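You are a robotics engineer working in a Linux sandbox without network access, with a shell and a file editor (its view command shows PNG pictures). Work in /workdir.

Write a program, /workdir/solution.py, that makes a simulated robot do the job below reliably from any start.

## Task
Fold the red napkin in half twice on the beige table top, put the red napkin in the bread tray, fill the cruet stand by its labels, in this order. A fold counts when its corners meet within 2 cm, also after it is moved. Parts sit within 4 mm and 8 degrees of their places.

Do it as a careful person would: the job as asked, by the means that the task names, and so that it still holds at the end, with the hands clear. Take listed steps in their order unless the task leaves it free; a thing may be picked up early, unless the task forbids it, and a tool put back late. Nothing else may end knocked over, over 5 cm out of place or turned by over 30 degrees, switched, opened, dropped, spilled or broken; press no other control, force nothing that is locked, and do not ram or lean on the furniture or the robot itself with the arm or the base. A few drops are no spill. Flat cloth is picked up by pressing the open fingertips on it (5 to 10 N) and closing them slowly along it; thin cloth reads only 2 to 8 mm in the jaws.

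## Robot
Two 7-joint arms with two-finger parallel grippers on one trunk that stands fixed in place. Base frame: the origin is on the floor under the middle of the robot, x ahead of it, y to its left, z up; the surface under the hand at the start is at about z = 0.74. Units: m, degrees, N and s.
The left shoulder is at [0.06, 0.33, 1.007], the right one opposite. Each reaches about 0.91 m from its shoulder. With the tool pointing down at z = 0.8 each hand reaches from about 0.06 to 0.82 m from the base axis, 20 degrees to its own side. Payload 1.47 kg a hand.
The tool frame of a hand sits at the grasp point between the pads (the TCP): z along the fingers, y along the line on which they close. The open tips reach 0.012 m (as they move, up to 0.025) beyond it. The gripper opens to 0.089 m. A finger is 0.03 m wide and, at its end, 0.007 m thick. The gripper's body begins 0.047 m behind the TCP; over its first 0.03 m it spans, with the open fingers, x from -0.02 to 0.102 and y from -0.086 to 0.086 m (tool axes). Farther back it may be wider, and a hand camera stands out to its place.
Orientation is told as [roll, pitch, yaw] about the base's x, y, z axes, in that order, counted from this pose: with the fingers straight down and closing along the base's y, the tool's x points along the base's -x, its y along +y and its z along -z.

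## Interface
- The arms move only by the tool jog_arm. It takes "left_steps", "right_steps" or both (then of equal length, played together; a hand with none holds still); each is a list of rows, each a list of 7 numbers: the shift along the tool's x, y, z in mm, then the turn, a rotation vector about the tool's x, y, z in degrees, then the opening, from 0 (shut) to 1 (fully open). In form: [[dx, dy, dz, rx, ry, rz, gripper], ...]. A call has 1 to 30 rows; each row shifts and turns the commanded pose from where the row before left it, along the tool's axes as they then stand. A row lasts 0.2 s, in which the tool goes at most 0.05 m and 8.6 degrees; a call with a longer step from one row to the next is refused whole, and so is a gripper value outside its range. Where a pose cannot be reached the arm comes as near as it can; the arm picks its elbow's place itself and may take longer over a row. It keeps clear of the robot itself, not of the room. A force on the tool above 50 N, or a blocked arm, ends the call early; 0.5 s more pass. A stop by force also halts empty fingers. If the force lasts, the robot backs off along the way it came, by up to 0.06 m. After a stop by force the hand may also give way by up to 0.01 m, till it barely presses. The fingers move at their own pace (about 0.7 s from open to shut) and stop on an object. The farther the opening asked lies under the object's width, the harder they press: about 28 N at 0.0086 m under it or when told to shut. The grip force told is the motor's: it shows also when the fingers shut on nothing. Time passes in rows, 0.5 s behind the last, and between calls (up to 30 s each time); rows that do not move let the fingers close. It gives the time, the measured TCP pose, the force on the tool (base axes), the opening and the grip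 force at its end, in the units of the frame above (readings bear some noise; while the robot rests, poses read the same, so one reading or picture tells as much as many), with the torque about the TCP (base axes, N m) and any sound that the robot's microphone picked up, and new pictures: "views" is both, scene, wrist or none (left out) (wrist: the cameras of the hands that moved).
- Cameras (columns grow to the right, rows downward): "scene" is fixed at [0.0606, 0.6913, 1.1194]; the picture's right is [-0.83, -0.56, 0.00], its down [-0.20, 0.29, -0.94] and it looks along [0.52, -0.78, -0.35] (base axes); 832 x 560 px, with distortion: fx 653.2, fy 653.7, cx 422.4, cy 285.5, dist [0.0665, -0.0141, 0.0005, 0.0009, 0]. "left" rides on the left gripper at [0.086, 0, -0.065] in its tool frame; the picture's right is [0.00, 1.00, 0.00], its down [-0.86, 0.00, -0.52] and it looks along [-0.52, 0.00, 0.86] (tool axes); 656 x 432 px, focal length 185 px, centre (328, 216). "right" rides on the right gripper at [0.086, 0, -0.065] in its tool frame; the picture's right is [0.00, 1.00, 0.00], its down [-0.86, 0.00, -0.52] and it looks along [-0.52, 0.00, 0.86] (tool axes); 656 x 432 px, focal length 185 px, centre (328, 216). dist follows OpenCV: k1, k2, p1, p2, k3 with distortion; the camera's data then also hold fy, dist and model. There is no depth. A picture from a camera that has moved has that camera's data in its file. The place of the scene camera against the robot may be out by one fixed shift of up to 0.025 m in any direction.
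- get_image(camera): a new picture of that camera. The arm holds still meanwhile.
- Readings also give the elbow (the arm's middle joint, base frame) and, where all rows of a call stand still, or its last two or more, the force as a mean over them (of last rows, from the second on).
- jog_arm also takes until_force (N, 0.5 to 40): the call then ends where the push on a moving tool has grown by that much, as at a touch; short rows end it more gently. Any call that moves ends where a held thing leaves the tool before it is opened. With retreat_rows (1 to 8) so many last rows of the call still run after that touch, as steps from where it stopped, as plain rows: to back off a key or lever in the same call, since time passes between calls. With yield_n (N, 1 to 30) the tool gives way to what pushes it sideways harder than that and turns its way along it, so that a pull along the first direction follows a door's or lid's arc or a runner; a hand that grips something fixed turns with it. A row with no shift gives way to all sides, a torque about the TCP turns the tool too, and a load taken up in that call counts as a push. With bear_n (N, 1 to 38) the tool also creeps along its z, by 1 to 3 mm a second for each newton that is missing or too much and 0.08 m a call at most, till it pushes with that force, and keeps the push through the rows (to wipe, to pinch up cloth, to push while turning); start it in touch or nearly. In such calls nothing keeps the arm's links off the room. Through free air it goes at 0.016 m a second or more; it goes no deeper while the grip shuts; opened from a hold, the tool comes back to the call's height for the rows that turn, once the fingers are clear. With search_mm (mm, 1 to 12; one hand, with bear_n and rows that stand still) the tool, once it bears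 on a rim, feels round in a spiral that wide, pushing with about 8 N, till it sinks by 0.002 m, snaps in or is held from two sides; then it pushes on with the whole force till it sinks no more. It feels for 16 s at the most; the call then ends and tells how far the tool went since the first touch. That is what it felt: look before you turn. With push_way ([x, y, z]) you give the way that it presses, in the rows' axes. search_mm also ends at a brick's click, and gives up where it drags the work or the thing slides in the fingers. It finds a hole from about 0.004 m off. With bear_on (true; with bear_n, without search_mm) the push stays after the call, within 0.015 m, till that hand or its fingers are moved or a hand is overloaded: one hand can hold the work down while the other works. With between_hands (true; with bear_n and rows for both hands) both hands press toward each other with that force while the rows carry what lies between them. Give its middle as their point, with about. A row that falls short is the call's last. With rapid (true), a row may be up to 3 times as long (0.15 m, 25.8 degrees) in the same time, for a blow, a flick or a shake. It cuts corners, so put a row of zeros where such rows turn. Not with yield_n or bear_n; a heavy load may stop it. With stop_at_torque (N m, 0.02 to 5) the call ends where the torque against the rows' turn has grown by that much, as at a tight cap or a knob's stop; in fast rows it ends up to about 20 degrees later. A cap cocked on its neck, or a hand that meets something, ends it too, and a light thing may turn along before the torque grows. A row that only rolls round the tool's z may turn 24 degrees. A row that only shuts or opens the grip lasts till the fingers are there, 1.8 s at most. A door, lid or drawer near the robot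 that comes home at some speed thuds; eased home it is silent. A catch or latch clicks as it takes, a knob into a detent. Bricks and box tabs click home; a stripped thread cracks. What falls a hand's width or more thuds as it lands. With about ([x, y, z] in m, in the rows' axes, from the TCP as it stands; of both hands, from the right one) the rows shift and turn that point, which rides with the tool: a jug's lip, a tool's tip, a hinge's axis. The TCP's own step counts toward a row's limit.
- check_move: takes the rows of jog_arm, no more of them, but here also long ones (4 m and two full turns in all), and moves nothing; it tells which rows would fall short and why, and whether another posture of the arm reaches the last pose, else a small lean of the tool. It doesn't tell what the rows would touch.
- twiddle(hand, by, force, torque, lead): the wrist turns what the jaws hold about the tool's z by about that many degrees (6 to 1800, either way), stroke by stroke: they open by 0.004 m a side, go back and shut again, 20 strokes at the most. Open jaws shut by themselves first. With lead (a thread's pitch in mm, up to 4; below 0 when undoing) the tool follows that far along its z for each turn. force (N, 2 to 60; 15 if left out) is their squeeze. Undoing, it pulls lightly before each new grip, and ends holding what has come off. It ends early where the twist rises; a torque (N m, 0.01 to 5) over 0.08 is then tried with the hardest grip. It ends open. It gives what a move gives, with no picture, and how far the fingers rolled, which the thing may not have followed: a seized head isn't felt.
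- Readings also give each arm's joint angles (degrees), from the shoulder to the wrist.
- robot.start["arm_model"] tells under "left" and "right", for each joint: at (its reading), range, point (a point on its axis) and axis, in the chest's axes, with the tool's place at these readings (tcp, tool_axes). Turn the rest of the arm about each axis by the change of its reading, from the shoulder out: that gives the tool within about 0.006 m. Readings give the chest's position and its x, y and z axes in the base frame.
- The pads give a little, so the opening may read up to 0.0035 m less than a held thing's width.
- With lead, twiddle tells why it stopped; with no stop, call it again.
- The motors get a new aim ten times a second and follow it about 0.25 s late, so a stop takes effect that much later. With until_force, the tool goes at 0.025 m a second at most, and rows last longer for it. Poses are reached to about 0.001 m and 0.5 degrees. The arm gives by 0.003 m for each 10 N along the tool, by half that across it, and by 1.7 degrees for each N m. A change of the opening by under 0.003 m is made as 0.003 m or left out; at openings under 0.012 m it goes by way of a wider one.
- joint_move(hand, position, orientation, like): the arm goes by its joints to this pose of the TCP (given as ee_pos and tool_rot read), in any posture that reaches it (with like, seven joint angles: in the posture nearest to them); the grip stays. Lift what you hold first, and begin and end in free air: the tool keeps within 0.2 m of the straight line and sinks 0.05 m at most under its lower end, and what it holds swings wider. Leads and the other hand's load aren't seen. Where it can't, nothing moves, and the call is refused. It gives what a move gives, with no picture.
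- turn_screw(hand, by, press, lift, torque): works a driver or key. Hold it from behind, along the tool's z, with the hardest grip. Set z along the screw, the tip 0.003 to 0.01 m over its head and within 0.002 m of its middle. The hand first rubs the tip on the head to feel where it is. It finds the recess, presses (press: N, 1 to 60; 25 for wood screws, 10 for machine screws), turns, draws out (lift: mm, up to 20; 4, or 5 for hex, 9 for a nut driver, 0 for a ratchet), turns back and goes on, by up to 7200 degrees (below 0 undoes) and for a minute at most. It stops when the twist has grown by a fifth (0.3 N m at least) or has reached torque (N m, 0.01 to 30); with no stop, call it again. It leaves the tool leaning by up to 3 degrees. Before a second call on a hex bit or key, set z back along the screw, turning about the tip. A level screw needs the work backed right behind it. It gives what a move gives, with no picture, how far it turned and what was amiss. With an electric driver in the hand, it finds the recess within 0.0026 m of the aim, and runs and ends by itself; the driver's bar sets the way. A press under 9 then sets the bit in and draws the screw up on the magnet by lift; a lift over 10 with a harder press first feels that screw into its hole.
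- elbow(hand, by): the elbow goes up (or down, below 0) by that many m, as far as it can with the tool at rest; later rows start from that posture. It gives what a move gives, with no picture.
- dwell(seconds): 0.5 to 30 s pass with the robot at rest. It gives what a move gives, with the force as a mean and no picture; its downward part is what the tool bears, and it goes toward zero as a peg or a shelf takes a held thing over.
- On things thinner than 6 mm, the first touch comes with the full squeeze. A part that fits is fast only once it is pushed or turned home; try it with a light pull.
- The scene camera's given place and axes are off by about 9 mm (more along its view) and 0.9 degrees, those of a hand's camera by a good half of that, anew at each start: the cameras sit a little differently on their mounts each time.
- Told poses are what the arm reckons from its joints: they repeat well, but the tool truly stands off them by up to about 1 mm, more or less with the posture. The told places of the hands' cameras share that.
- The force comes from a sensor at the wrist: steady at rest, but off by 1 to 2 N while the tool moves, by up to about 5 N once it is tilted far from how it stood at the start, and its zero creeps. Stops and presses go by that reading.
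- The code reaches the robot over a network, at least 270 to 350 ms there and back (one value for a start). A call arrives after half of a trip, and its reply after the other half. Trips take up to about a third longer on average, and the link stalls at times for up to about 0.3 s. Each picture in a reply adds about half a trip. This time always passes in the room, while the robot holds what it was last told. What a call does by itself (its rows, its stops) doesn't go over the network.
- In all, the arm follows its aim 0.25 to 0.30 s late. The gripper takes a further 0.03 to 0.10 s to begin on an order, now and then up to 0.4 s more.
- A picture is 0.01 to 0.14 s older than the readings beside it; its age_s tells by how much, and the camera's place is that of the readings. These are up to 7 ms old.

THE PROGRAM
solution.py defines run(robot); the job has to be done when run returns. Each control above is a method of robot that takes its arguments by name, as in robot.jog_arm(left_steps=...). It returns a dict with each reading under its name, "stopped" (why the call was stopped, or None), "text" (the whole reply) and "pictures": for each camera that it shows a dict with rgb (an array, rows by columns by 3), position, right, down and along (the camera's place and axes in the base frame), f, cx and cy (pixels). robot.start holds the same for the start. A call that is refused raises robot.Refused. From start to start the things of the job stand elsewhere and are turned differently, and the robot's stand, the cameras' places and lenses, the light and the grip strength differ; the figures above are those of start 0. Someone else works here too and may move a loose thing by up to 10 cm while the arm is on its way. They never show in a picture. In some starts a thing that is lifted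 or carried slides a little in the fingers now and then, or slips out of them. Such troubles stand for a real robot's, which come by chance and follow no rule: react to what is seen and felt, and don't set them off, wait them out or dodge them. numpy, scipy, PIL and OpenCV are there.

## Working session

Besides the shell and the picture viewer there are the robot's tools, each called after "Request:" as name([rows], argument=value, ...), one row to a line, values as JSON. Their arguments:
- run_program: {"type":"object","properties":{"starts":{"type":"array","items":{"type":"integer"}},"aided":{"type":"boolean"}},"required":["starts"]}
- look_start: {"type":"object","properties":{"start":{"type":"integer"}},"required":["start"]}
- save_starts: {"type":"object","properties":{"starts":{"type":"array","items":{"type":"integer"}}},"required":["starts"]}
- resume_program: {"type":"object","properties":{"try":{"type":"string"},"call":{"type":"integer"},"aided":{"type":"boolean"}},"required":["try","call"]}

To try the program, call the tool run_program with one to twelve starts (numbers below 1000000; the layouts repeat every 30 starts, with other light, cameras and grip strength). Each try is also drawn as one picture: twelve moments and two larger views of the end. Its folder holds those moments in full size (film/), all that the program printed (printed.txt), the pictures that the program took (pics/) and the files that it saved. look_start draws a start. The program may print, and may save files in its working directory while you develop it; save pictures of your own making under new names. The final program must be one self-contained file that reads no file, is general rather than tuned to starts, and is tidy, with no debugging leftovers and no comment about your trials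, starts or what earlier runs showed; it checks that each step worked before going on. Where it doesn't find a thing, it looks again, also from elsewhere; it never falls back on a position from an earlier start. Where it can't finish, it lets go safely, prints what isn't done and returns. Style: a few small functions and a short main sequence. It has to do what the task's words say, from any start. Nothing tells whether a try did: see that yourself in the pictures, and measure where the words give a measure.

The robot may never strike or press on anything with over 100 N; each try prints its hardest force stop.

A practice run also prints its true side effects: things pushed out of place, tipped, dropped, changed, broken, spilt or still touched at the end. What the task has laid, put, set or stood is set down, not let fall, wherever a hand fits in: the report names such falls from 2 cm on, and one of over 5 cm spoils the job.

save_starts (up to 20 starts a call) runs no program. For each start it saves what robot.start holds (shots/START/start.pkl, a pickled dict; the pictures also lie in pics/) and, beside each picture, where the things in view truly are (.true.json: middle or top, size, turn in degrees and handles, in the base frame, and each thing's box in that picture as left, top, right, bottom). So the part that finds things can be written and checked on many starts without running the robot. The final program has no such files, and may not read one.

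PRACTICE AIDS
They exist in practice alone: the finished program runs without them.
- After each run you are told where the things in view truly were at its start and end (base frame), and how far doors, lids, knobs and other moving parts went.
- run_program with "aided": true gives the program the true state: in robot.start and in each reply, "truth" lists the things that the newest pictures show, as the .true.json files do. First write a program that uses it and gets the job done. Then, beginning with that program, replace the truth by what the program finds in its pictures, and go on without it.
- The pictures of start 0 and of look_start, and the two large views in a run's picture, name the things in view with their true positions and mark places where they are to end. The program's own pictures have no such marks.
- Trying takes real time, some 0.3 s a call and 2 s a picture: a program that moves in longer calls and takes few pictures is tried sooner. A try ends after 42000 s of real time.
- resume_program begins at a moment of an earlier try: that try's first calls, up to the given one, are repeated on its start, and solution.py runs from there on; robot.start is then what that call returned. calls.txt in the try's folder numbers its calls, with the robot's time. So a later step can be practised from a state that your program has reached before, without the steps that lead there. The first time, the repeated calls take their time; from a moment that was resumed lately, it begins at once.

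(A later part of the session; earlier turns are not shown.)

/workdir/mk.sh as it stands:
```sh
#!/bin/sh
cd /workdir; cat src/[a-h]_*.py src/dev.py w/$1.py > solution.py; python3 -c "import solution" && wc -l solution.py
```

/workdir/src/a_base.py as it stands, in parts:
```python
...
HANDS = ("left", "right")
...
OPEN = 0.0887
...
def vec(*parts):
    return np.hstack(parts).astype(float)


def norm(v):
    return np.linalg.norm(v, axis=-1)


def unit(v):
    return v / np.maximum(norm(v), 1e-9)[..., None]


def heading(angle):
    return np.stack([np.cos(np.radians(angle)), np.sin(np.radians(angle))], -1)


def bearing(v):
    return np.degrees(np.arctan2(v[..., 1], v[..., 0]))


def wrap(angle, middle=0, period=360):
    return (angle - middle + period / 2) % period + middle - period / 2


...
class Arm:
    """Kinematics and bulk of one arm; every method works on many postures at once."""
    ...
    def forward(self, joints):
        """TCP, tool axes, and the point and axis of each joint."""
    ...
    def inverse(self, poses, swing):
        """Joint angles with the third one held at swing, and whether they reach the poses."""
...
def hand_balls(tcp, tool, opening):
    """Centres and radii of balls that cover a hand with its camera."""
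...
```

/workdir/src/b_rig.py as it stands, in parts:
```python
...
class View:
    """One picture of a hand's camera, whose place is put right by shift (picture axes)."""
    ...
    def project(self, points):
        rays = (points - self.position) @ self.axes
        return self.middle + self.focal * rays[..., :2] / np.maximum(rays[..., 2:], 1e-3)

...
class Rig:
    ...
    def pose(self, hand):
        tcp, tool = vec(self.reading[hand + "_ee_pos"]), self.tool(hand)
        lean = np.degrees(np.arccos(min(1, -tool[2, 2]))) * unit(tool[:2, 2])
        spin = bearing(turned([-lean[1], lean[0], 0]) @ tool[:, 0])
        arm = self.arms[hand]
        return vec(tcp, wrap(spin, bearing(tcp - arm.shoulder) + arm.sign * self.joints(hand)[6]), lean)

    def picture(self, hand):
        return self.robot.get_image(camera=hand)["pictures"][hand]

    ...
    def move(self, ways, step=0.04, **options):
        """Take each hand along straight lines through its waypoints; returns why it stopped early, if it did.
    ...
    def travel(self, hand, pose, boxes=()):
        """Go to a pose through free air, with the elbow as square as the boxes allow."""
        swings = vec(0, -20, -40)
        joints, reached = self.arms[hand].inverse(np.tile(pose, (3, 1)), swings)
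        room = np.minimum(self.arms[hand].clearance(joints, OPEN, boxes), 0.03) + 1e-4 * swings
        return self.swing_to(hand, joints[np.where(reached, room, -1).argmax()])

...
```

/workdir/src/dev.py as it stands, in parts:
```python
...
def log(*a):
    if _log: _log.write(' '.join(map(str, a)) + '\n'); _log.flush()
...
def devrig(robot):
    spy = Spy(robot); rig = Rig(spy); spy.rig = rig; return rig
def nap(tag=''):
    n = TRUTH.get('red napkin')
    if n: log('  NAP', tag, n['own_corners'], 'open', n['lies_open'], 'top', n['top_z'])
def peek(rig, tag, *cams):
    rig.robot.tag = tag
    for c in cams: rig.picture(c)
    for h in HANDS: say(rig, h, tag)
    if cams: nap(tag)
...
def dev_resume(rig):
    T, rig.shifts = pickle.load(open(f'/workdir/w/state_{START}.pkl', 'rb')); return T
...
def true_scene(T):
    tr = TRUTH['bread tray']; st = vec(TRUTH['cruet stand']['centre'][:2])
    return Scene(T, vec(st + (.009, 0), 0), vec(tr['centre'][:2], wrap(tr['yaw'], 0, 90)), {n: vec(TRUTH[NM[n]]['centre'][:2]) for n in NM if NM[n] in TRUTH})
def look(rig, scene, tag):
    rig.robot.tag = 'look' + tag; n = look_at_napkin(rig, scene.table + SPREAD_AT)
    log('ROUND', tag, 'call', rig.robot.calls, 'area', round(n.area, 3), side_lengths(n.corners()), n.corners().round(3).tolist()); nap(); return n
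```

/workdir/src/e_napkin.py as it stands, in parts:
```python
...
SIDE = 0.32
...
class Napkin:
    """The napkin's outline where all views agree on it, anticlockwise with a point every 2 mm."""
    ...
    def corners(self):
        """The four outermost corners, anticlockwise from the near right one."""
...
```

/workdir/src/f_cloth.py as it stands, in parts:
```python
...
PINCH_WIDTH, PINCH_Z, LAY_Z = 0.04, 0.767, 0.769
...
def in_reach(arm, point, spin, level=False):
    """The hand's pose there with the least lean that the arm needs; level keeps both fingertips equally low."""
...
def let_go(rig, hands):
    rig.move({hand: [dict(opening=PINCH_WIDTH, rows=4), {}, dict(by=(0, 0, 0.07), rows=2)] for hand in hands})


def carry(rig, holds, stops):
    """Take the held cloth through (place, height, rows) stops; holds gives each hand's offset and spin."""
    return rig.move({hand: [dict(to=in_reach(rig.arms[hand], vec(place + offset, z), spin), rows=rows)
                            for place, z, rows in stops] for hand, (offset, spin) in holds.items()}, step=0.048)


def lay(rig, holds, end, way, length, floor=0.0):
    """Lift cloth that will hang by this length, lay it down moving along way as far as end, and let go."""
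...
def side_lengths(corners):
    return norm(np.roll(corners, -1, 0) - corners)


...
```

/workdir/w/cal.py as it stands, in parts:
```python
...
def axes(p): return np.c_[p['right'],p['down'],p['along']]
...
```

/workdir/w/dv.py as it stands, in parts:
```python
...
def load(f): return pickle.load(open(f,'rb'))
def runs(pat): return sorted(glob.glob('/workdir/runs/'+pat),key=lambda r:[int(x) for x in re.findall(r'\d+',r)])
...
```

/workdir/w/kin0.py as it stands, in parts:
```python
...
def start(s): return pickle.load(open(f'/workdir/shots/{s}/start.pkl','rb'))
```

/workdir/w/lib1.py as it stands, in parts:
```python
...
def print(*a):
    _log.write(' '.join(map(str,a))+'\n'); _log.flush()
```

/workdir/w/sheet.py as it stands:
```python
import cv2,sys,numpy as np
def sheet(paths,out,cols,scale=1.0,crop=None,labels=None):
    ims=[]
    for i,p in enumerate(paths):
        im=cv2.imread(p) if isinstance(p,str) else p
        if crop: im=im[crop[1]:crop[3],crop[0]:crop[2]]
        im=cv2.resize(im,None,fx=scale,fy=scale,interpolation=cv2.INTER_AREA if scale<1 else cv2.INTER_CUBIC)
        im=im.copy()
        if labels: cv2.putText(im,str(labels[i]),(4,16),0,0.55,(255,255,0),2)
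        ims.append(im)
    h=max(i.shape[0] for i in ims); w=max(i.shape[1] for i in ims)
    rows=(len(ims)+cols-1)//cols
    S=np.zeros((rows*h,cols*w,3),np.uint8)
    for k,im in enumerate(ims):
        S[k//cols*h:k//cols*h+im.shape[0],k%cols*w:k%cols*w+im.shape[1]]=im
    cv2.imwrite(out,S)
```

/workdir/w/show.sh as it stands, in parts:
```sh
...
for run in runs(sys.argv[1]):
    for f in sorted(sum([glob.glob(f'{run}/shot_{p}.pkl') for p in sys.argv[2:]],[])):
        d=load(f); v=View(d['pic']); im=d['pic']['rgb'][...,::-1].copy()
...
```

View /workdir/w/a.jpg

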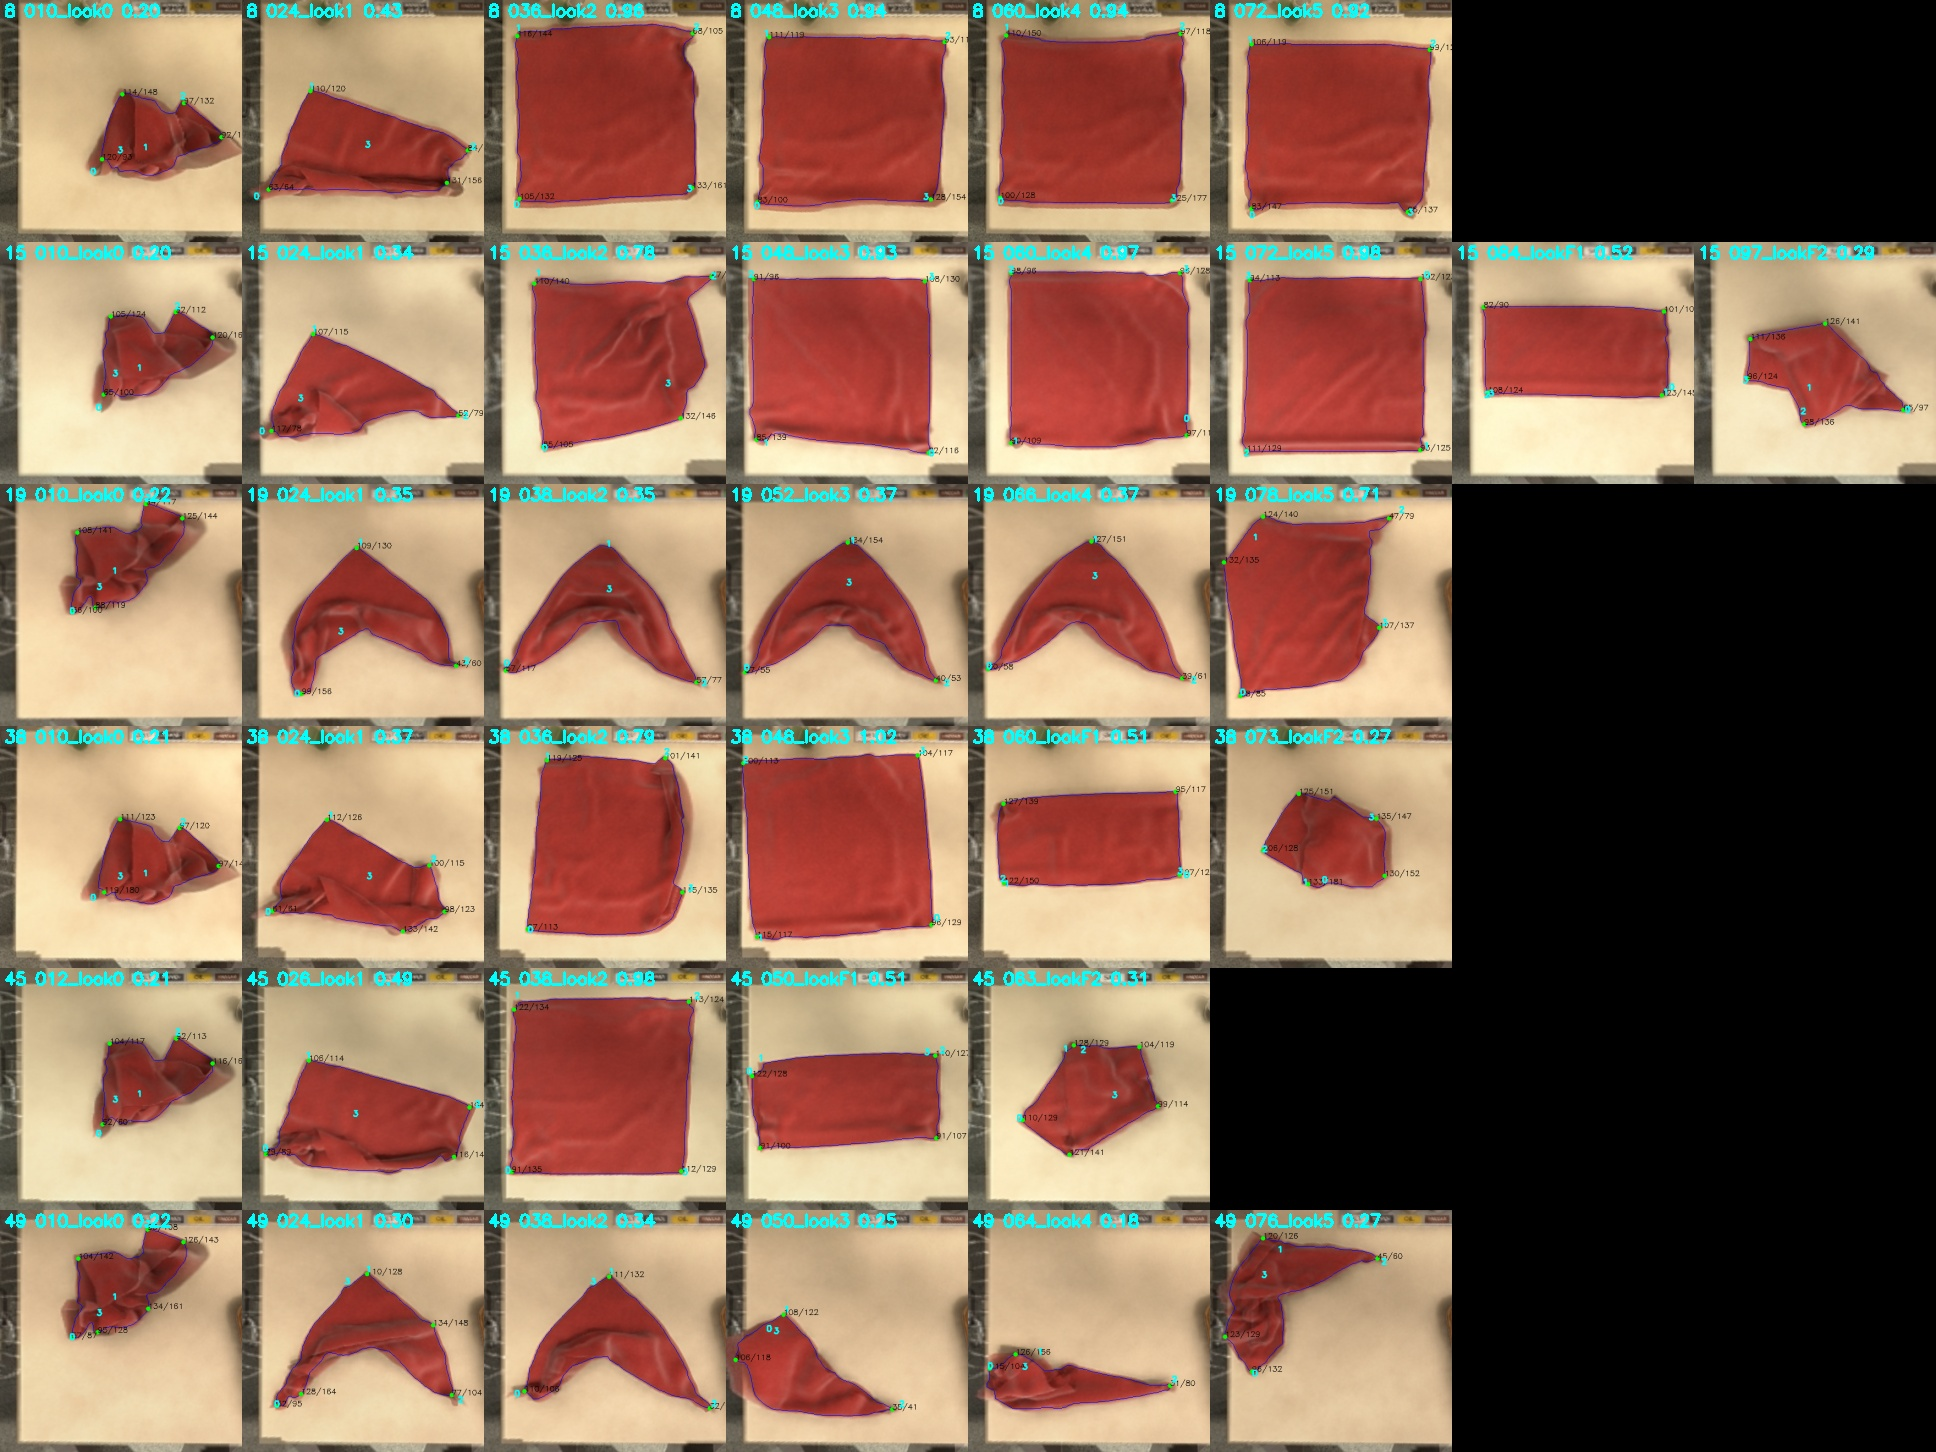

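```bash
cd /workdir && for s in 15 45 38; do echo == $s; grep -A22 'ROUND F1' runs/012_start$s/log.txt | grep -E 'NAP|pinched left' | cut -c1-170; done; echo; for s in 8 49; do echo == $s; grep -E 'ROUND|pair|pinched|STOP' runs/012_start$s/log.txt | sed -E 's/ q \[.*\] w/ w/; s/wall[0-9]+//' | cut -c1-100; done
python3 - <<'P'
exec(open('w/dv.py').read())
ims=[];lab=[]
for s in (15,45,38):
    run=f'/workdir/runs/012_start{s}'
    fs=sorted(glob.glob(f'{run}/shot_*_scene_hang.pkl'))[-3:]+sorted(glob.glob(f'{run}/shot_*_scene_end.pkl'))
    for f in fs:
        d=load(f); v=View(d['pic']); im=d['pic']['rgb'][...,::-1].copy()
        u=v.project(vec(d['truth']['red napkin']['centre'])); im=cv2.getRectSubPix(im,(440,330),(float(u[0]),float(u[1])))
        ims.append(im); lab.append(f'{s} '+f.split('shot_')[1][:-4])
sheet(ims,'w/a.jpg',4,.8,labels=lab)
P
```

```text
== 15
  NAP  [[0.437, 0.046, 0.741], [0.428, 0.057, 0.752], [0.423, 0.382, 0.744], [0.426, 0.374, 0.741]] open 0.5 top 0.756
#88 t225.7 wall2406 pinched left [ 0.504  0.218  0.782 -1.5    0.     0.   ] q [ 14.  16.   0. 131.  -0.  33.  13.] F [-0.7, 0.6, -0.5] w 0.0015
  NAP hang [[0.409, 0.082, 0.743], [0.439, 0.265, 0.765], [0.396, 0.277, 0.778], [0.425, 0.377, 0.741]] open 0.25 top 0.924
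  NAP laid [[0.398, 0.055, 0.743], [0.436, 0.233, 0.742], [0.398, 0.241, 0.741], [0.45, 0.351, 0.741]] open 0.28 top 0.783
  NAP  [[0.396, 0.057, 0.743], [0.436, 0.236, 0.742], [0.393, 0.247, 0.741], [0.45, 0.352, 0.741]] open 0.29 top 0.774
  NAP end [[0.396, 0.057, 0.743], [0.436, 0.236, 0.742], [0.393, 0.247, 0.741], [0.45, 0.352, 0.741]] open 0.29 top 0.774
#102 t264.2 wall2877 pinched left [ 0.486  0.42   1.05  90.     0.1    0.   ] q [ -5.  -9.  -6. 113.  -1.  76.  79.] F [-0.5, 0.2, -0.5] w 0.0888
  NAP hang [[0.33, 0.057, 0.741], [0.452, -0.01, 0.831], [0.399, -0.005, 0.798], [0.611, 0.037, 0.741]] open 0.17 top 0.929
  NAP laid [[0.39, 0.027, 0.741], [0.436, -0.121, 0.754], [0.394, -0.089, 0.745], [0.607, -0.029, 0.741]] open 0.32 top 0.791
== 45
  NAP  [[0.513, 0.403, 0.743], [0.537, 0.382, 0.741], [0.551, 0.052, 0.741], [0.548, 0.08, 0.741]] open 0.49 top 0.758
#54 t122.2 wall1500 pinched left [ 0.458  0.22   0.782  5.1    0.208 -0.082] q [  3.  10.  12. 141.  -4.  30.  23.] F [-0.2, -0.3, -0.1] w 0.0016
  NAP hang [[0.463, 0.386, 0.741], [0.531, 0.293, 0.74], [0.549, 0.251, 0.744], [0.46, 0.193, 0.741]] open 0.19 top 0.915
  NAP laid [[0.432, 0.36, 0.741], [0.556, 0.273, 0.757], [0.552, 0.228, 0.74], [0.467, 0.182, 0.741]] open 0.3 top 0.77
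  NAP  [[0.428, 0.352, 0.741], [0.554, 0.268, 0.753], [0.552, 0.236, 0.741], [0.47, 0.179, 0.741]] open 0.3 top 0.77
  NAP end [[0.428, 0.352, 0.741], [0.554, 0.268, 0.753], [0.552, 0.236, 0.741], [0.47, 0.179, 0.741]] open 0.3 top 0.77
#68 t154.2 wall1766 pinched left [ 0.485  0.42   1.05  89.9    0.     0.   ] q [-14.  -9.   2. 113.   0.  76.  78.] F [0.0, 0.0, -0.2] w 0.0883
  NAP hang [[0.424, 0.102, 0.741], [0.513, -0.006, 0.789], [0.52, -0.029, 0.791], [0.432, -0.032, 0.741]] open 0.16 top 0.929
  NAP laid [[0.387, 0.039, 0.742], [0.528, -0.109, 0.746], [0.522, -0.104, 0.745], [0.432, -0.032, 0.74]] open 0.31 top 0.789
== 38
  NAP  [[0.43, -0.052, 0.741], [0.414, 0.274, 0.742], [0.423, 0.281, 0.741], [0.437, -0.041, 0.741]] open 0.49 top 0.765
#64 t171.9 wall2061 pinched left [ 0.501  0.117  0.782  3.6   -0.1   -0.006] q [ 13.  21.  13. 124.  -8.  36.  35.] F [0.2, -0.3, 0.1] w 0.002
  NAP hang [[0.445, 0.172, 0.742], [0.417, 0.21, 0.75], [0.451, 0.29, 0.741], [0.533, 0.07, 0.741]] open 0.22 top 0.917
  NAP laid [[0.422, 0.135, 0.749], [0.417, 0.163, 0.741], [0.476, 0.245, 0.741], [0.535, 0.052, 0.74]] open 0.26 top 0.784
  NAP  [[0.421, 0.136, 0.748], [0.417, 0.172, 0.741], [0.477, 0.246, 0.741], [0.535, 0.052, 0.74]] open 0.27 top 0.783
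  NAP end [[0.421, 0.136, 0.748], [0.417, 0.172, 0.741], [0.477, 0.246, 0.741], [0.535, 0.052, 0.74]] open 0.27 top 0.783
#78 t200.3 wall2250 pinched left [ 0.485  0.32   1.05  90.     0.    -0.1  ] q [ -5. -11.   5. 115.   1.  76.  90.] F [0.3, 0.0, -0.1] w 0.0887
  NAP hang [[0.417, -0.169, 0.818], [0.38, -0.132, 0.8], [0.468, -0.046, 0.741], [0.492, -0.118, 0.741]] open 0.11 top 0.93
  NAP laid [[0.399, -0.251, 0.746], [0.38, -0.203, 0.745], [0.49, -0.134, 0.789], [0.479, -0.137, 0.761]] open 0.24 top 0.789

== 8
ROUND 0 call 10 area 0.202 [0.016 0.194 0.128 0.215] [[0.447, -0.058], [0.463, -0.06], [0.538, 0.118
pair False [  0.42   0.14   0.77 118.73  -0.     0.  ] [  0.46  -0.04   0.77 -99.94  -0.    -0.  ]
#13 t27.5  pinched left [  0.424   0.139   0.782 118.8    -0.311  -0.057] w 0.0032
#13 t27.5  pinched right [  0.459  -0.044   0.781 -99.8    -0.064   0.214] w 0.0072
  #15 t34.9 STOP stopped in row 3 (right hand): the force on the tool changed by as much as was aske
ROUND 1 call 24 area 0.425 [0.09  0.311 0.196 0.312] [[0.358, -0.02], [0.429, -0.075], [0.541, 0.215
pair True [ 0.52  0.21  0.77 69.52  0.    0.  ] [   0.42   -0.05    0.77 -110.48   -0.     -0.  ]
#27 t66.8  pinched left [ 0.518  0.209  0.782 69.601 -0.022 -0.632] w 0.002
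#27 t66.8  pinched right [   0.422   -0.051    0.782 -110.3     -0.153    0.163] w 0.0024
ROUND 2 call 36 area 0.957 [0.286 0.323 0.309 0.322] [[0.358, -0.042], [0.644, -0.045], [0.648, 0.27
pair True [ 0.36  0.26  0.77 93.63 -0.    0.  ] [  0.37  -0.03   0.77 -86.37   0.    -0.  ]
#39 t101.7  pinched left [ 0.36   0.263  0.783 93.6    0.112 -0.193] w 0.0016
#39 t101.7  pinched right [  0.374  -0.027   0.781 -86.5    -0.1    -0.006] w 0.002
ROUND 3 call 48 area 0.944 [0.292 0.328 0.305 0.322] [[0.339, -0.036], [0.63, -0.063], [0.639, 0.265
pair True [ 0.62  0.25  0.77 88.36  0.    0.  ] [  0.61  -0.02   0.77 -91.64  -0.    -0.  ]
#51 t136.1  pinched left [ 0.617  0.248  0.78  88.     0.193 -0.207] w 0.002
#51 t136.1  pinched right [  0.612  -0.016   0.78  -91.8    -0.109  -0.297] w 0.002
ROUND 4 call 60 area 0.939 [0.309 0.321 0.3   0.322] [[0.339, -0.034], [0.647, -0.051], [0.641, 0.27
pair True [ 0.36  0.27  0.77 89.17  0.    0.  ] [  0.36  -0.02   0.77 -90.83  -0.    -0.  ]
#63 t160.1  pinched left [ 0.362  0.268  0.783 89.2    0.099 -0.101] w 0.0024
#63 t160.1  pinched right [  0.356  -0.019   0.782 -90.701  -0.302  -0.196] w 0.002
ROUND 5 call 72 area 0.919 [0.295 0.331 0.298 0.295] [[0.323, -0.029], [0.616, -0.063], [0.625, 0.26
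pair True [ 0.6   0.25  0.77 88.23  0.    0.  ] [  0.6   -0.02   0.77 -91.77  -0.    -0.  ]
#75 t188.5  pinched left [ 0.604  0.251  0.781 88.3    0.2   -0.006] w 0.002
#75 t188.5  pinched right [  0.598  -0.019   0.78  -91.7     0.094  -0.203] w 0.002
== 49
ROUND 0 call 10 area 0.221 [0.039 0.187 0.147 0.256] [[0.57, -0.0], [0.603, 0.02], [0.569, 0.204], [
pair False [  0.44   0.2    0.77 -36.72   0.    -0.  ] [ 0.59  0.06  0.77 28.81  0.    0.  ]
#13 t33.3  pinched left [  0.437   0.196   0.782 -36.6    -0.099  -0.3  ] w 0.0022
#13 t33.3  pinched right [ 0.593  0.059  0.781 28.9   -0.329  0.389] w 0.0019
  #15 t42.5 STOP stopped in row 3 (right hand): the force on the tool changed by as much as was aske
ROUND 1 call 24 area 0.299 [0.137 0.176 0.248 0.325] [[0.314, -0.048], [0.444, -0.008], [0.513, 0.15
pair False [  0.31   0.27   0.77 -30.63   0.    -0.  ] [ 0.33 -0.03  0.77 45.66  0.    0.  ]
#27 t74.7  pinched left [  0.315   0.267   0.782 -30.7     0.      0.   ] w 0.0022
#27 t74.7  pinched right [ 0.331 -0.029  0.782 45.5   -0.282 -0.144] w 0.003
ROUND 2 call 38 area 0.339 [0.189 0.135 0.224 0.337] [[0.295, -0.071], [0.456, 0.028], [0.514, 0.149
pair True [ 0.38  0.08  0.77 64.8   0.    0.  ] [   0.32   -0.07    0.77 -115.2    -0.     -0.  ]
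#41 t120.0  pinched left [ 0.383  0.077  0.783 64.7   -0.224 -0.005] w 0.0033
#41 t120.0  pinched right [   0.317   -0.069    0.783 -115.1     -0.042   -0.091] w 0.0019
ROUND 3 call 50 area 0.252 [0.087 0.265 0.118 0.226] [[0.281, 0.119], [0.293, 0.033], [0.466, 0.234]
pair False [  0.4    0.28   0.77 116.29  -0.     0.  ] [  0.3    0.06   0.77 -97.88  -0.    -0.  ]
#53 t143.4  pinched left [  0.405   0.282   0.788 116.401   0.402  -0.135] w 0.0044
#53 t143.4  pinched right [  0.295   0.056   0.782 -98.1     0.      0.   ] w 0.0022
  #55 t147.2 STOP stopped in row 1 (right hand): the force on the tool changed by as much as was ask
ROUND 4 call 64 area 0.177 [0.009 0.326 0.031 0.329] [[0.329, -0.025], [0.337, -0.027], [0.363, 0.29
pair True [ 0.35  0.15  0.77 78.58  0.    0.  ] [   0.32   -0.01    0.77 -101.42   -0.     -0.  ]
#67 t175.3  pinched left [ 0.347  0.147  0.784 78.5    0.196 -0.04 ] w 0.0041
#67 t175.3  pinched right [   0.314   -0.011    0.782 -101.401   -0.255   -0.255] w 0.0019
ROUND 5 call 76 area 0.265 [0.214 0.186 0.086 0.309] [[0.566, 0.035], [0.602, 0.246], [0.429, 0.313]
pair True [ 0.58  0.23  0.77 79.8   0.    0.  ] [   0.55    0.05    0.77 -100.2    -0.     -0.  ]
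#79 t199.7  pinched left [ 0.58   0.234  0.786 80.     0.232  0.162] w 0.0033
#79 t199.7  pinched right [   0.555    0.05     0.78  -100.1      0.018    0.098] w 0.0019
```

View /workdir/w/a.jpg

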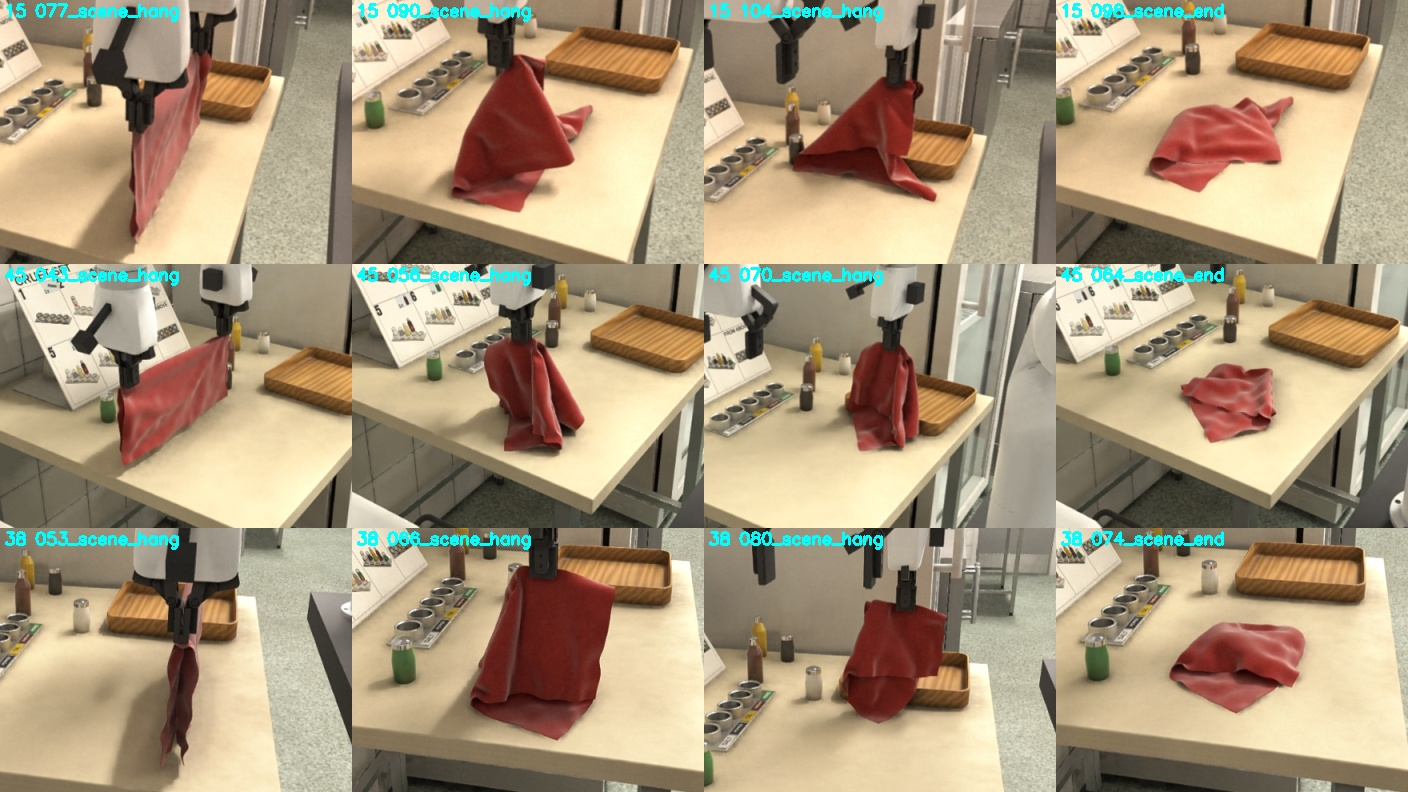

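```bash
cd /workdir && cat > w/x4.py <<'P'
def trial(rig, specs, force, rows, lift=.05, tag='t'):
    poses={h:vec(s[0],PINCH_Z+(s[4] if len(s)>4 else 0),s[1],s[2]) for h,s in specs.items()}
    rig.move({h:[dict(to=p+(0,0,.08,0,0,0),opening=specs[h][3]),dict(to=p,rows=3)] for h,p in poses.items()},step=.048)
    rig.move({h:dict(rows=2) for h in poses},bear_n=force); peek(rig,tag+'a',*poses)
    rig.move({h:dict(opening=0,rows=rows) for h in poses},bear_n=force); peek(rig,tag+'b')
    rig.move({h:dict(by=(0,0,lift),rows=3) for h in poses}); peek(rig,tag+'c','scene',*poses)
    return poses
def back(rig,poses):
    rig.move({h:dict(z=LAY_Z,rows=3) for h in poses}); let_go(rig,poses)
P
cat w/x4.py > w/x5.py; cat >> w/x5.py <<'P'
def run(robot):
    rig=devrig(robot); spy=rig.robot
    try:
        T=dev_resume(rig)
        p=trial(rig,{'left':((.425+.018,.21),0,(0,0),.07),'right':((.43+.012,.02),-90,(0,0),.05)},10,12,tag='A')
    except Exception: log(traceback.format_exc())
P
./mk.sh x5
```

```text
841 solution.py
```

Request:
resume_program(try="012_start38", call=60, aided=true)

```text
start 38: the program ran to its end; ended at 185 s after 9 calls; force stops 0; side effects: set napkin is still touched; picture: runs/013_start38/film.png
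truly, at the start (base frame, m): red napkin middle [0.452, 0.065, 0.76], its own corners [[0.389, 0.176, 0.745], [0.433, 0.081, 0.74], [0.526, 0.013, 0.741], [0.428, 0.127, 0.794]], 22% lying open; beige table top top [0.66, -0.05, 0.74], turned -90.0 degrees; set basket top [0.44, -0.25, 0.744], turned -90.0 degrees; salt cellar middle [0.601, -0.137, 0.771], turned -137.0 degrees; pepper pot middle [0.712, -0.348, 0.771], turned 23.0 degrees; oil cruet middle [0.783, -0.368, 0.787], turned -87.0 degrees; vinegar cruet middle [0.735, -0.198, 0.787], turned 29.0 degrees; herb shaker middle [0.675, 0.195, 0.771], turned 3.0 degrees; bread tray middle [0.44, -0.25, 0.757], turned -90.0 degrees
truly, at the end (base frame, m): red napkin middle [0.484, 0.124, 0.761], its own corners [[0.423, -0.018, 0.792], [0.406, 0.23, 0.761], [0.403, 0.246, 0.741], [0.436, -0.016, 0.786]], 37% lying open; beige table top top [0.66, -0.05, 0.74], turned -90.0 degrees; salt cellar middle [0.601, -0.137, 0.771], turned -137.0 degrees; pepper pot middle [0.712, -0.348, 0.771], turned 23.0 degrees; oil cruet middle [0.783, -0.368, 0.787], turned -87.0 degrees; vinegar cruet middle [0.735, -0.198, 0.787], turned 29.0 degrees; herb shaker middle [0.678, 0.194, 0.771], turned 2.0 degrees; bread tray middle [0.44, -0.25, 0.757], turned -90.0 degrees; cruet stand middle [0.712, -0.02, 0.752], turned -90.0 degrees; dough mixer guard middle [0.55, 0.453, 0.583], turned to 0.0 degrees (shut 0.0, open 80.0)
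truly, parts that move: dough mixer guard turns from 0 (shut) to 80 (open) degrees: 0 at the start, 0 to 0 on the way, 0 at the end; dough mixer speed dial turns from 0 (shut) to 120 (open) degrees: 0 at the start, 0 to 0 on the way, 0 at the end
```

```bash
cd /workdir; cat > w/lg.sh <<'P'
#!/bin/sh
sed -E 's/ q \[[^]]*\]//; s/wall[0-9]+ //; s/ +/ /g' /workdir/runs/$1*/log.txt | grep -E "${2:-.}" | cut -c1-${3:-150}
P
chmod +x w/lg.sh; w/lg.sh 013
cat > w/cl.py <<'P'
exec(open('/workdir/w/dv.py').read())
ims=[];lab=[]
for run in runs(sys.argv[1]):
    for f in sorted(sum([glob.glob(f'{run}/shot_{p}.pkl') for p in sys.argv[4:]],[])):
        d=load(f); v=View(d['pic']); im=d['pic']['rgb'][...,::-1].copy()
        if 'scene' in f: u=v.project(vec(d['truth']['red napkin']['centre'])); im=cv2.getRectSubPix(im,(440,330),(float(u[0]),float(u[1])))
        else: im=im[20:350,108:548]
        ims.append(im); lab.append(run.split('/')[-1].replace('start','')+' '+f.split('shot_')[1][:-4])
sheet(ims,'/workdir/w/a.jpg',int(sys.argv[2]),float(sys.argv[3]),labels=lab)
P
python3 w/cl.py '013*' 3 1 '*'
```

```text
#4 t165.9 Aa left [ 0.443 0.209 0.76 0.2 0.1 -0.1 ] F [-0.2, 0.1, 3.8] w 0.0699
#4 t165.9 Aa right [ 0.444 0.021 0.763 -90.2 0.5 -0.102] F [0.9, -0.5, 6.6] w 0.0513
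 NAP Aa [[0.43, -0.051, 0.741], [0.415, 0.274, 0.747], [0.423, 0.281, 0.741], [0.437, -0.041, 0.741]] open 0.49 top 0.765
#5 t181.5 Ab left [ 0.447 0.205 0.766 -0.303 0.797 -0.504] F [-0.3, -5.8, 10.0] w 0.0041
#5 t181.5 Ab right [ 0.443 0.025 0.766 -89.502 0.395 0.603] F [0.6, 4.8, 10.7] w 0.0041
#9 t183.1 Ac left [ 0.443 0.208 0.81 0.099 0.3 -0.199] F [0.2, -3.3, -0.5] w 0.0032
#9 t183.1 Ac right [ 0.442 0.022 0.809 -90. -0. -0.1 ] F [0.5, 3.7, -0.3] w 0.0029
 NAP Ac [[0.423, -0.018, 0.792], [0.406, 0.23, 0.761], [0.403, 0.246, 0.741], [0.436, -0.016, 0.786]] open 0.37 top 0.804
```

View /workdir/w/a.jpg

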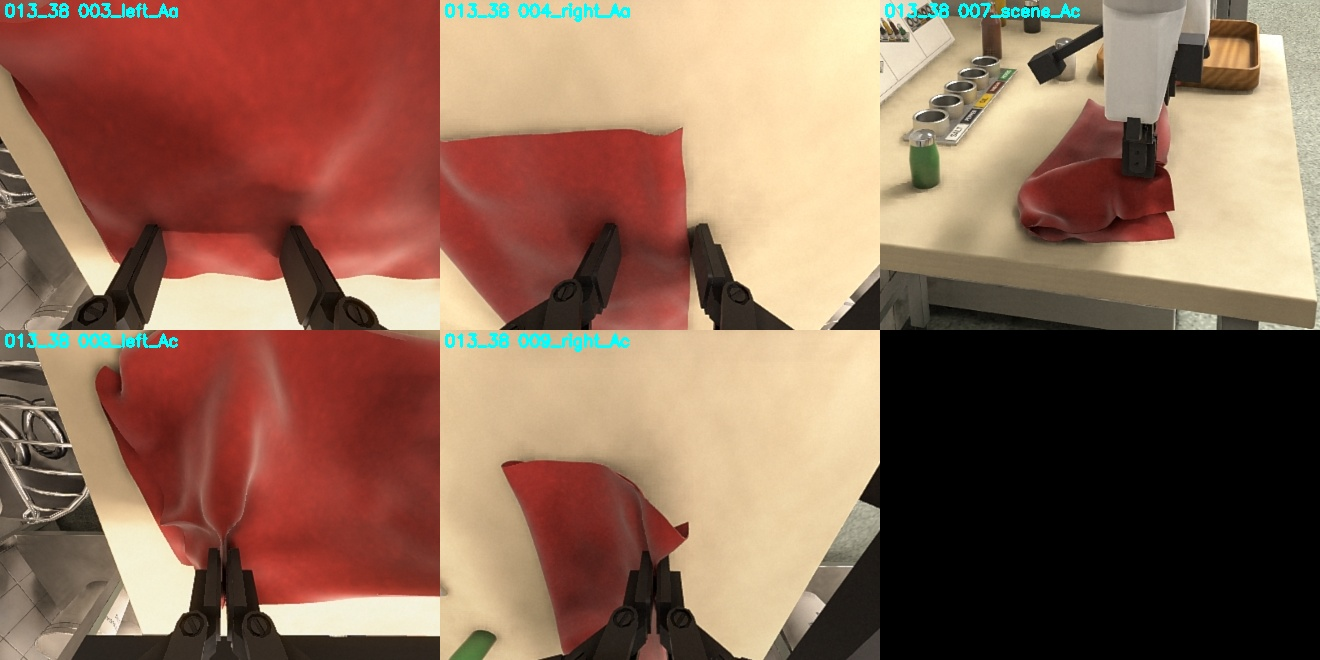

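```bash
cd /workdir && grep -B1 -E 'pinched left' runs/012_start38/log.txt | head -3 | cut -c1-80; sed -n '10,16p' runs/012_start38/calls.txt | cut -c1-140
cat > w/k3.py <<'P'
exec(open('w/dv.py').read())
st=pickle.load(open('shots/0/start.pkl','rb')); arms={h:Arm(st,h) for h in HANDS}
def balls(arm,pose,swing=0):
    q,ok=arm.inverse(pose[None],swing); tcp,tool,points,axes=arm.forward(q)
    elbow,wrist=points[:,3],points[:,5]; knee=wrist-axes[:,4]*((wrist-elbow)*axes[:,4]).sum(1,keepdims=True)
    spine=np.stack([elbow,knee,.7*knee+.3*wrist,.4*knee+.6*wrist,wrist],1)
    links=np.concatenate([spine,spine-.08*axes[:,[3,3,3,5,5]],points[:,6:]],1)[0]
    h,r=hand_balls(tcp,tool,.06); return np.r_[links,h[0]],np.r_[np.full(len(links),.05),r],ok[0],q[0]
for name,mid in (('table',vec(.49,.12)),('tray',vec(.40,-.2))):
  for ac in (-10,0,30,60,90,110,130,180):
    out=[]
    for lean in (0,10):
        B=[balls(a,vec(mid+a.sign*.062*heading(ac),.767,wrap(ac+90-90*a.sign,bearing(mid-a.shoulder[:2])),-a.sign*lean*heading(ac))) for a in arms.values()]
        out.append((round((norm(B[0][0][:,None]-B[1][0])-B[0][1][:,None]-B[1][1]).min(),3),bool(B[0][2]),bool(B[1][2]),int(B[0][3][6]),int(B[1][3][6])))
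    print(name,ac,[(float(o[0]),)+o[1:] for o in out])
P
python3 w/k3.py
```

```text
pair False [  0.42   0.14   0.77 -28.07   0.    -0.  ] [   0.46   -0.04    0.77 
#13 t34.5 wall452 pinched left [  0.419   0.141   0.783 -28.     -0.224   0.006]
--
10 20.1 s get_image
11 24.9 s jog_arm
12 33.2 s jog_arm
13 34.5 s jog_arm
14 37.1 s jog_arm
15 40.5 s jog_arm
16 43.3 s jog_arm
table -10 [(-0.054, True, True, 14, -118), (-0.029, True, True, 11, -104)]
table 0 [(-0.034, True, True, 23, -129), (-0.008, True, True, 18, -115)]
table 30 [(-0.008, True, True, 50, -161), (0.043, True, True, 40, -154)]
table 60 [(0.011, True, True, 78, 164), (0.048, True, True, 62, 158)]
table 90 [(0.024, True, True, 108, 132), (0.067, True, True, 88, 118)]
table 110 [(0.024, True, True, 130, 110), (0.072, True, True, 109, 97)]
table 130 [(0.024, True, True, 152, 90), (0.076, True, True, 136, 78)]
table 180 [(0.024, True, True, -150, 42), (0.076, True, True, -132, 37)]
tray -10 [(-0.015, True, True, 43, -143), (0.013, True, True, 38, -117)]
tray 0 [(-0.006, True, True, 52, -154), (0.042, True, True, 46, -133)]
tray 30 [(0.019, True, True, 81, 169), (0.054, True, False, 71, 158)]
tray 60 [(0.024, True, True, 112, 133), (0.066, True, True, 98, 106)]
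tray 90 [(0.024, True, True, 144, 101), (0.076, True, True, 132, 75)]
tray 110 [(0.024, True, True, 165, 81), (0.076, True, True, 160, 60)]
tray 130 [(0.024, False, True, -169, 62), (0.076, True, True, -168, 46)]
tray 180 [(0.012, True, True, -117, 17), (0.063, True, True, -104, 13)]
```

```bash
cd /workdir && cat > w/x5.py <<'P'
def pinch2(rig, poses, opening, force, rows):
    rig.move({hand: [dict(to=pose + (0, 0, 0.08, 0, 0, 0), opening=opening), dict(to=pose, rows=3)] for hand, pose in poses.items()}, step=0.048)
    peek(rig,'down')
    rig.move({hand: dict(opening=0, rows=rows) for hand in poses}, bear_n=force)
    rig.move({hand: dict(by=(0, 0, 0.02)) for hand in poses})
    peek(rig, 'pinched', *poses)
def line(rig, ends, z, inset=.016):
    across=unit(ends[0]-ends[1]); ends=ends+inset*np.array([-across,across])
    poses={h:in_reach(a,vec(e,z),wrap(bearing(across*a.sign),bearing(e-a.shoulder[:2])),level=True) for (h,a),e in zip(rig.arms.items(),ends)}
    return poses, norm(ends[0]-ends[1])/2
def look2(rig, sc, tag, mid):
    rig.robot.tag='look'+tag
    rig.move({h:dict(to=vec(mid+(-.1*a.sign,0),1.0),opening=OPEN) for h,a in rig.arms.items()})
    n=Napkin([rig.look(h) for h in HANDS],mid); log('ROUND',tag,round(n.area,3),side_lengths(n.corners()),n.corners().round(3).tolist()); nap(); rig.picture('scene'); return n
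def run(robot):
    rig=devrig(robot); spy=rig.robot
    try:
        T=dev_resume(rig); sc=true_scene(T); mid=vec(.49,.12)
        nr,fr,fl,nl=np.array([[0.433,-0.048],[0.586,-0.039],[0.564,0.279],[0.419,0.281]])
        rig.move({'left':dict(to=vec(.39,.35,1.03))})
        rig.travel('right',vec(.60,.1,.98,0,0,0)); rig.travel('left',vec(.39,.3,.98,-178,0,0)); rig.move({'left':dict(to=vec(.40,.12,.98))})
        poses,half=line(rig,np.array([nr+nl,fr+fl])/2,PINCH_Z+.001); log(poses)
        pinch2(rig,poses,.06,10,8)
        holds={'left':(vec(-half-.002,0),-180),'right':(vec(half+.002,0),0)}
        lay(rig,holds,mid+(0,.1),vec(0,1),SIDE/2,.002)
        n=look2(rig,sc,'F2',mid)
        nr,fr,fl,nl=n.corners(); inward=unit(nr+fr-nl-fl)
        poses,half=line(rig,np.array([nl,fl])+.015*inward,PINCH_Z+.003); log(poses)
        pinch2(rig,poses,.05,10,6)
        holds={'left':(vec(-half-.002,0),-180),'right':(vec(half+.002,0),0)}
        end=sc.tray[:2]+(0,.065); start=sc.tray[:2]-(0,.06); here=np.mean([rig.pose(h)[:2] for h in HANDS],0)
        carry(rig,holds,[(here-(0,.1),.97,6),(start,.97,6),(start,.97,2)]); peek(rig,'hang','scene')
        carry(rig,holds,[(start,.905,3),(start+(0,.015),.89,2),(end-(0,.02),LAY_Z+.025,6),(end,LAY_Z+.01,2)]); peek(rig,'laid',*HANDS)
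        rig.move({h:[dict(opening=.025,rows=3),{},dict(by=(0,0,.07),rows=2)] for h in HANDS})
        rig.move({h:dict(z=1.,opening=OPEN) for h in HANDS}); peek(rig,'tray','scene',*HANDS)
    except Exception: log(traceback.format_exc())
P
./mk.sh x5
```

```text
862 solution.py
```

Request:
resume_program(try="012_start38", call=60, aided=true)

```text
start 38: the program ran to its end; ended at 217 s after 34 calls; force stops 0; side effects: none; picture: runs/014_start38/film.png
truly, at the start (base frame, m): red napkin middle [0.452, 0.065, 0.76], its own corners [[0.389, 0.176, 0.745], [0.433, 0.081, 0.74], [0.526, 0.013, 0.741], [0.428, 0.127, 0.794]], 22% lying open; beige table top top [0.66, -0.05, 0.74], turned -90.0 degrees; set basket top [0.44, -0.25, 0.744], turned -90.0 degrees; salt cellar middle [0.601, -0.137, 0.771], turned -137.0 degrees; pepper pot middle [0.712, -0.348, 0.771], turned 23.0 degrees; oil cruet middle [0.783, -0.368, 0.787], turned -87.0 degrees; vinegar cruet middle [0.735, -0.198, 0.787], turned 29.0 degrees; herb shaker middle [0.675, 0.195, 0.771], turned 3.0 degrees; bread tray middle [0.44, -0.25, 0.757], turned -90.0 degrees
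truly, at the end (base frame, m): red napkin middle [0.5, 0.119, 0.743], its own corners [[0.43, -0.052, 0.741], [0.414, 0.274, 0.742], [0.423, 0.281, 0.741], [0.437, -0.041, 0.741]], 49% lying open; beige table top top [0.66, -0.05, 0.74], turned -90.0 degrees; set basket top [0.44, -0.25, 0.744], turned -90.0 degrees; salt cellar middle [0.601, -0.137, 0.771], turned -137.0 degrees; pepper pot middle [0.712, -0.348, 0.771], turned 23.0 degrees; oil cruet middle [0.783, -0.368, 0.787], turned -87.0 degrees; vinegar cruet middle [0.735, -0.198, 0.787], turned 29.0 degrees; herb shaker middle [0.678, 0.194, 0.771], turned 2.0 degrees; bread tray middle [0.44, -0.25, 0.757], turned -90.0 degrees; cruet stand middle [0.712, -0.02, 0.752], turned -90.0 degrees
truly, parts that move: dough mixer speed dial turns from 0 (shut) to 120 (open) degrees: 0 at the start, 0 to 0 on the way, 0 at the end; dough mixer guard turns from 0 (shut) to 80 (open) degrees: 0 at the start, 0 to 0 on the way, 0 at the end
```

```bash
cd /workdir; w/lg.sh 014 . 190 | head -30; python3 w/cl.py '014*' 4 .8 '*_scene_*' '*pinched'
```

```text
{'left': array([ 0.442, 0.117, 0.768, -178.654, -0. , -0. ]), 'right': array([0.559, 0.12 , 0.768, 1.346, 0. , 0. ])}
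#5 t177.9 down left [ 0.429 0.117 0.891 -178.399 0.294 0.208] F [0.4, 0.0, 0.0] w 0.06
#5 t177.9 down right [0.559 0.119 0.848 1.3 0.1 0.002] F [0.1, 0.3, 0.2] w 0.06
#9 t181.9 pinched left [ 0.428 0.118 0.903 -178.4 0.1 0.003] F [0.1, 0.0, -0.1] w 0.0
#9 t181.9 pinched right [0.558 0.119 0.86 1.3 0.098 0.102] F [0.4, 0.2, 0.2] w 0.0
 NAP pinched [[0.43, -0.052, 0.741], [0.414, 0.274, 0.742], [0.423, 0.281, 0.741], [0.437, -0.041, 0.741]] open 0.49 top 0.765
#11 t184.3 hang left [ 0.429 0.114 0.906 -178.9 0.098 0.102] F [0.1, 0.0, -0.2] w 0.0
#11 t184.3 hang right [0.557 0.112 0.88 0.8 0.1 0.001] F [0.3, 0.2, 0.2] w 0.0
 NAP hang [[0.43, -0.052, 0.741], [0.414, 0.274, 0.742], [0.423, 0.281, 0.741], [0.437, -0.041, 0.741]] open 0.49 top 0.765
#14 t186.3 laid left [ 0.429 0.102 0.899 -179.4 -0.101 0.099] F [0.0, -0.1, -0.1] w 0.0
#14 t186.3 laid right [0.552 0.097 0.888 0.3 0.1 0.001] F [0.4, 0.4, 0.0] w 0.0
 NAP laid [[0.43, -0.052, 0.741], [0.414, 0.274, 0.742], [0.423, 0.281, 0.741], [0.437, -0.041, 0.741]] open 0.49 top 0.765
ROUND F2 0.508 [0.154 0.323 0.142 0.323] [[0.429, -0.049], [0.583, -0.043], [0.56, 0.28], [0.417, 0.274]]
 NAP [[0.43, -0.052, 0.741], [0.414, 0.274, 0.742], [0.423, 0.281, 0.741], [0.437, -0.041, 0.741]] open 0.49 top 0.765
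{'left': array([ 0.434, 0.26 , 0.77 , -177.799, -0. , -0. ]), 'right': array([ 0.544, 0.264, 0.77 , 2.201, 21.984, 0.845])}
#20 t196.2 down left [ 0.417 0.203 0.91 -178.4 0.1 0.003] F [0.1, 0.0, 0.0] w 0.0661
#20 t196.2 down right [ 0.562 0.189 0.919 1.339 10.988 0.652] F [0.4, 0.5, 0.4] w 0.0661
#24 t201.1 pinched left [ 0.417 0.204 0.909 -178.4 0.1 0.003] F [0.2, -0.1, -0.1] w 0.0
#24 t201.1 pinched right [ 0.566 0.189 0.919 1.319 11.093 0.453] F [1.0, 0.1, 0.6] w 0.0
 NAP pinched [[0.43, -0.052, 0.741], [0.414, 0.274, 0.742], [0.423, 0.281, 0.741], [0.437, -0.041, 0.741]] open 0.49 top 0.765
#26 t207.2 hang left [ 0.405 -0.136 0.97 -180.061 1.697 -4.101] F [0.3, -0.2, 0.0] w 0.0
#26 t207.2 hang right [ 0.515 -0.173 0.971 0.2 0.1 0. ] F [0.3, 0.6, 0.1] w 0.0
 NAP hang [[0.43, -0.052, 0.741], [0.414, 0.274, 0.742], [0.423, 0.281, 0.741], [0.437, -0.041, 0.741]] open 0.49 top 0.765
 #27 t209.3 STOP stopped in row 2 (right hand): the arm was blocked (forearm on something outside); the com
#29 t209.3 laid left [ 0.404 -0.137 0.97 -180.159 1.59 -4.203] F [-1.4, -1.5, -0.8] w 0.0
#29 t209.3 laid right [ 0.515 -0.175 0.972 0.3 0.201 -0.099] F [0.6, 0.5, 0.2] w 0.0
 NAP laid [[0.43, -0.052, 0.741], [0.414, 0.274, 0.742], [0.423, 0.281, 0.741], [0.437, -0.041, 0.741]] open 0.49 top 0.765
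#34 t215.6 tray left [ 0.405 -0.138 1. -180.064 1.797 -4.101] F [0.0, 0.3, 0.0] w 0.0887
#34 t215.6 tray right [ 0.515 -0.176 1. 0.099 0.3 -0.199] F [0.3, 0.5, 0.2] w 0.0887
 NAP tray [[0.43, -0.052, 0.741], [0.414, 0.274, 0.742], [0.423, 0.281, 0.741], [0.437, -0.041, 0.741]] open 0.49 top 0.765
```

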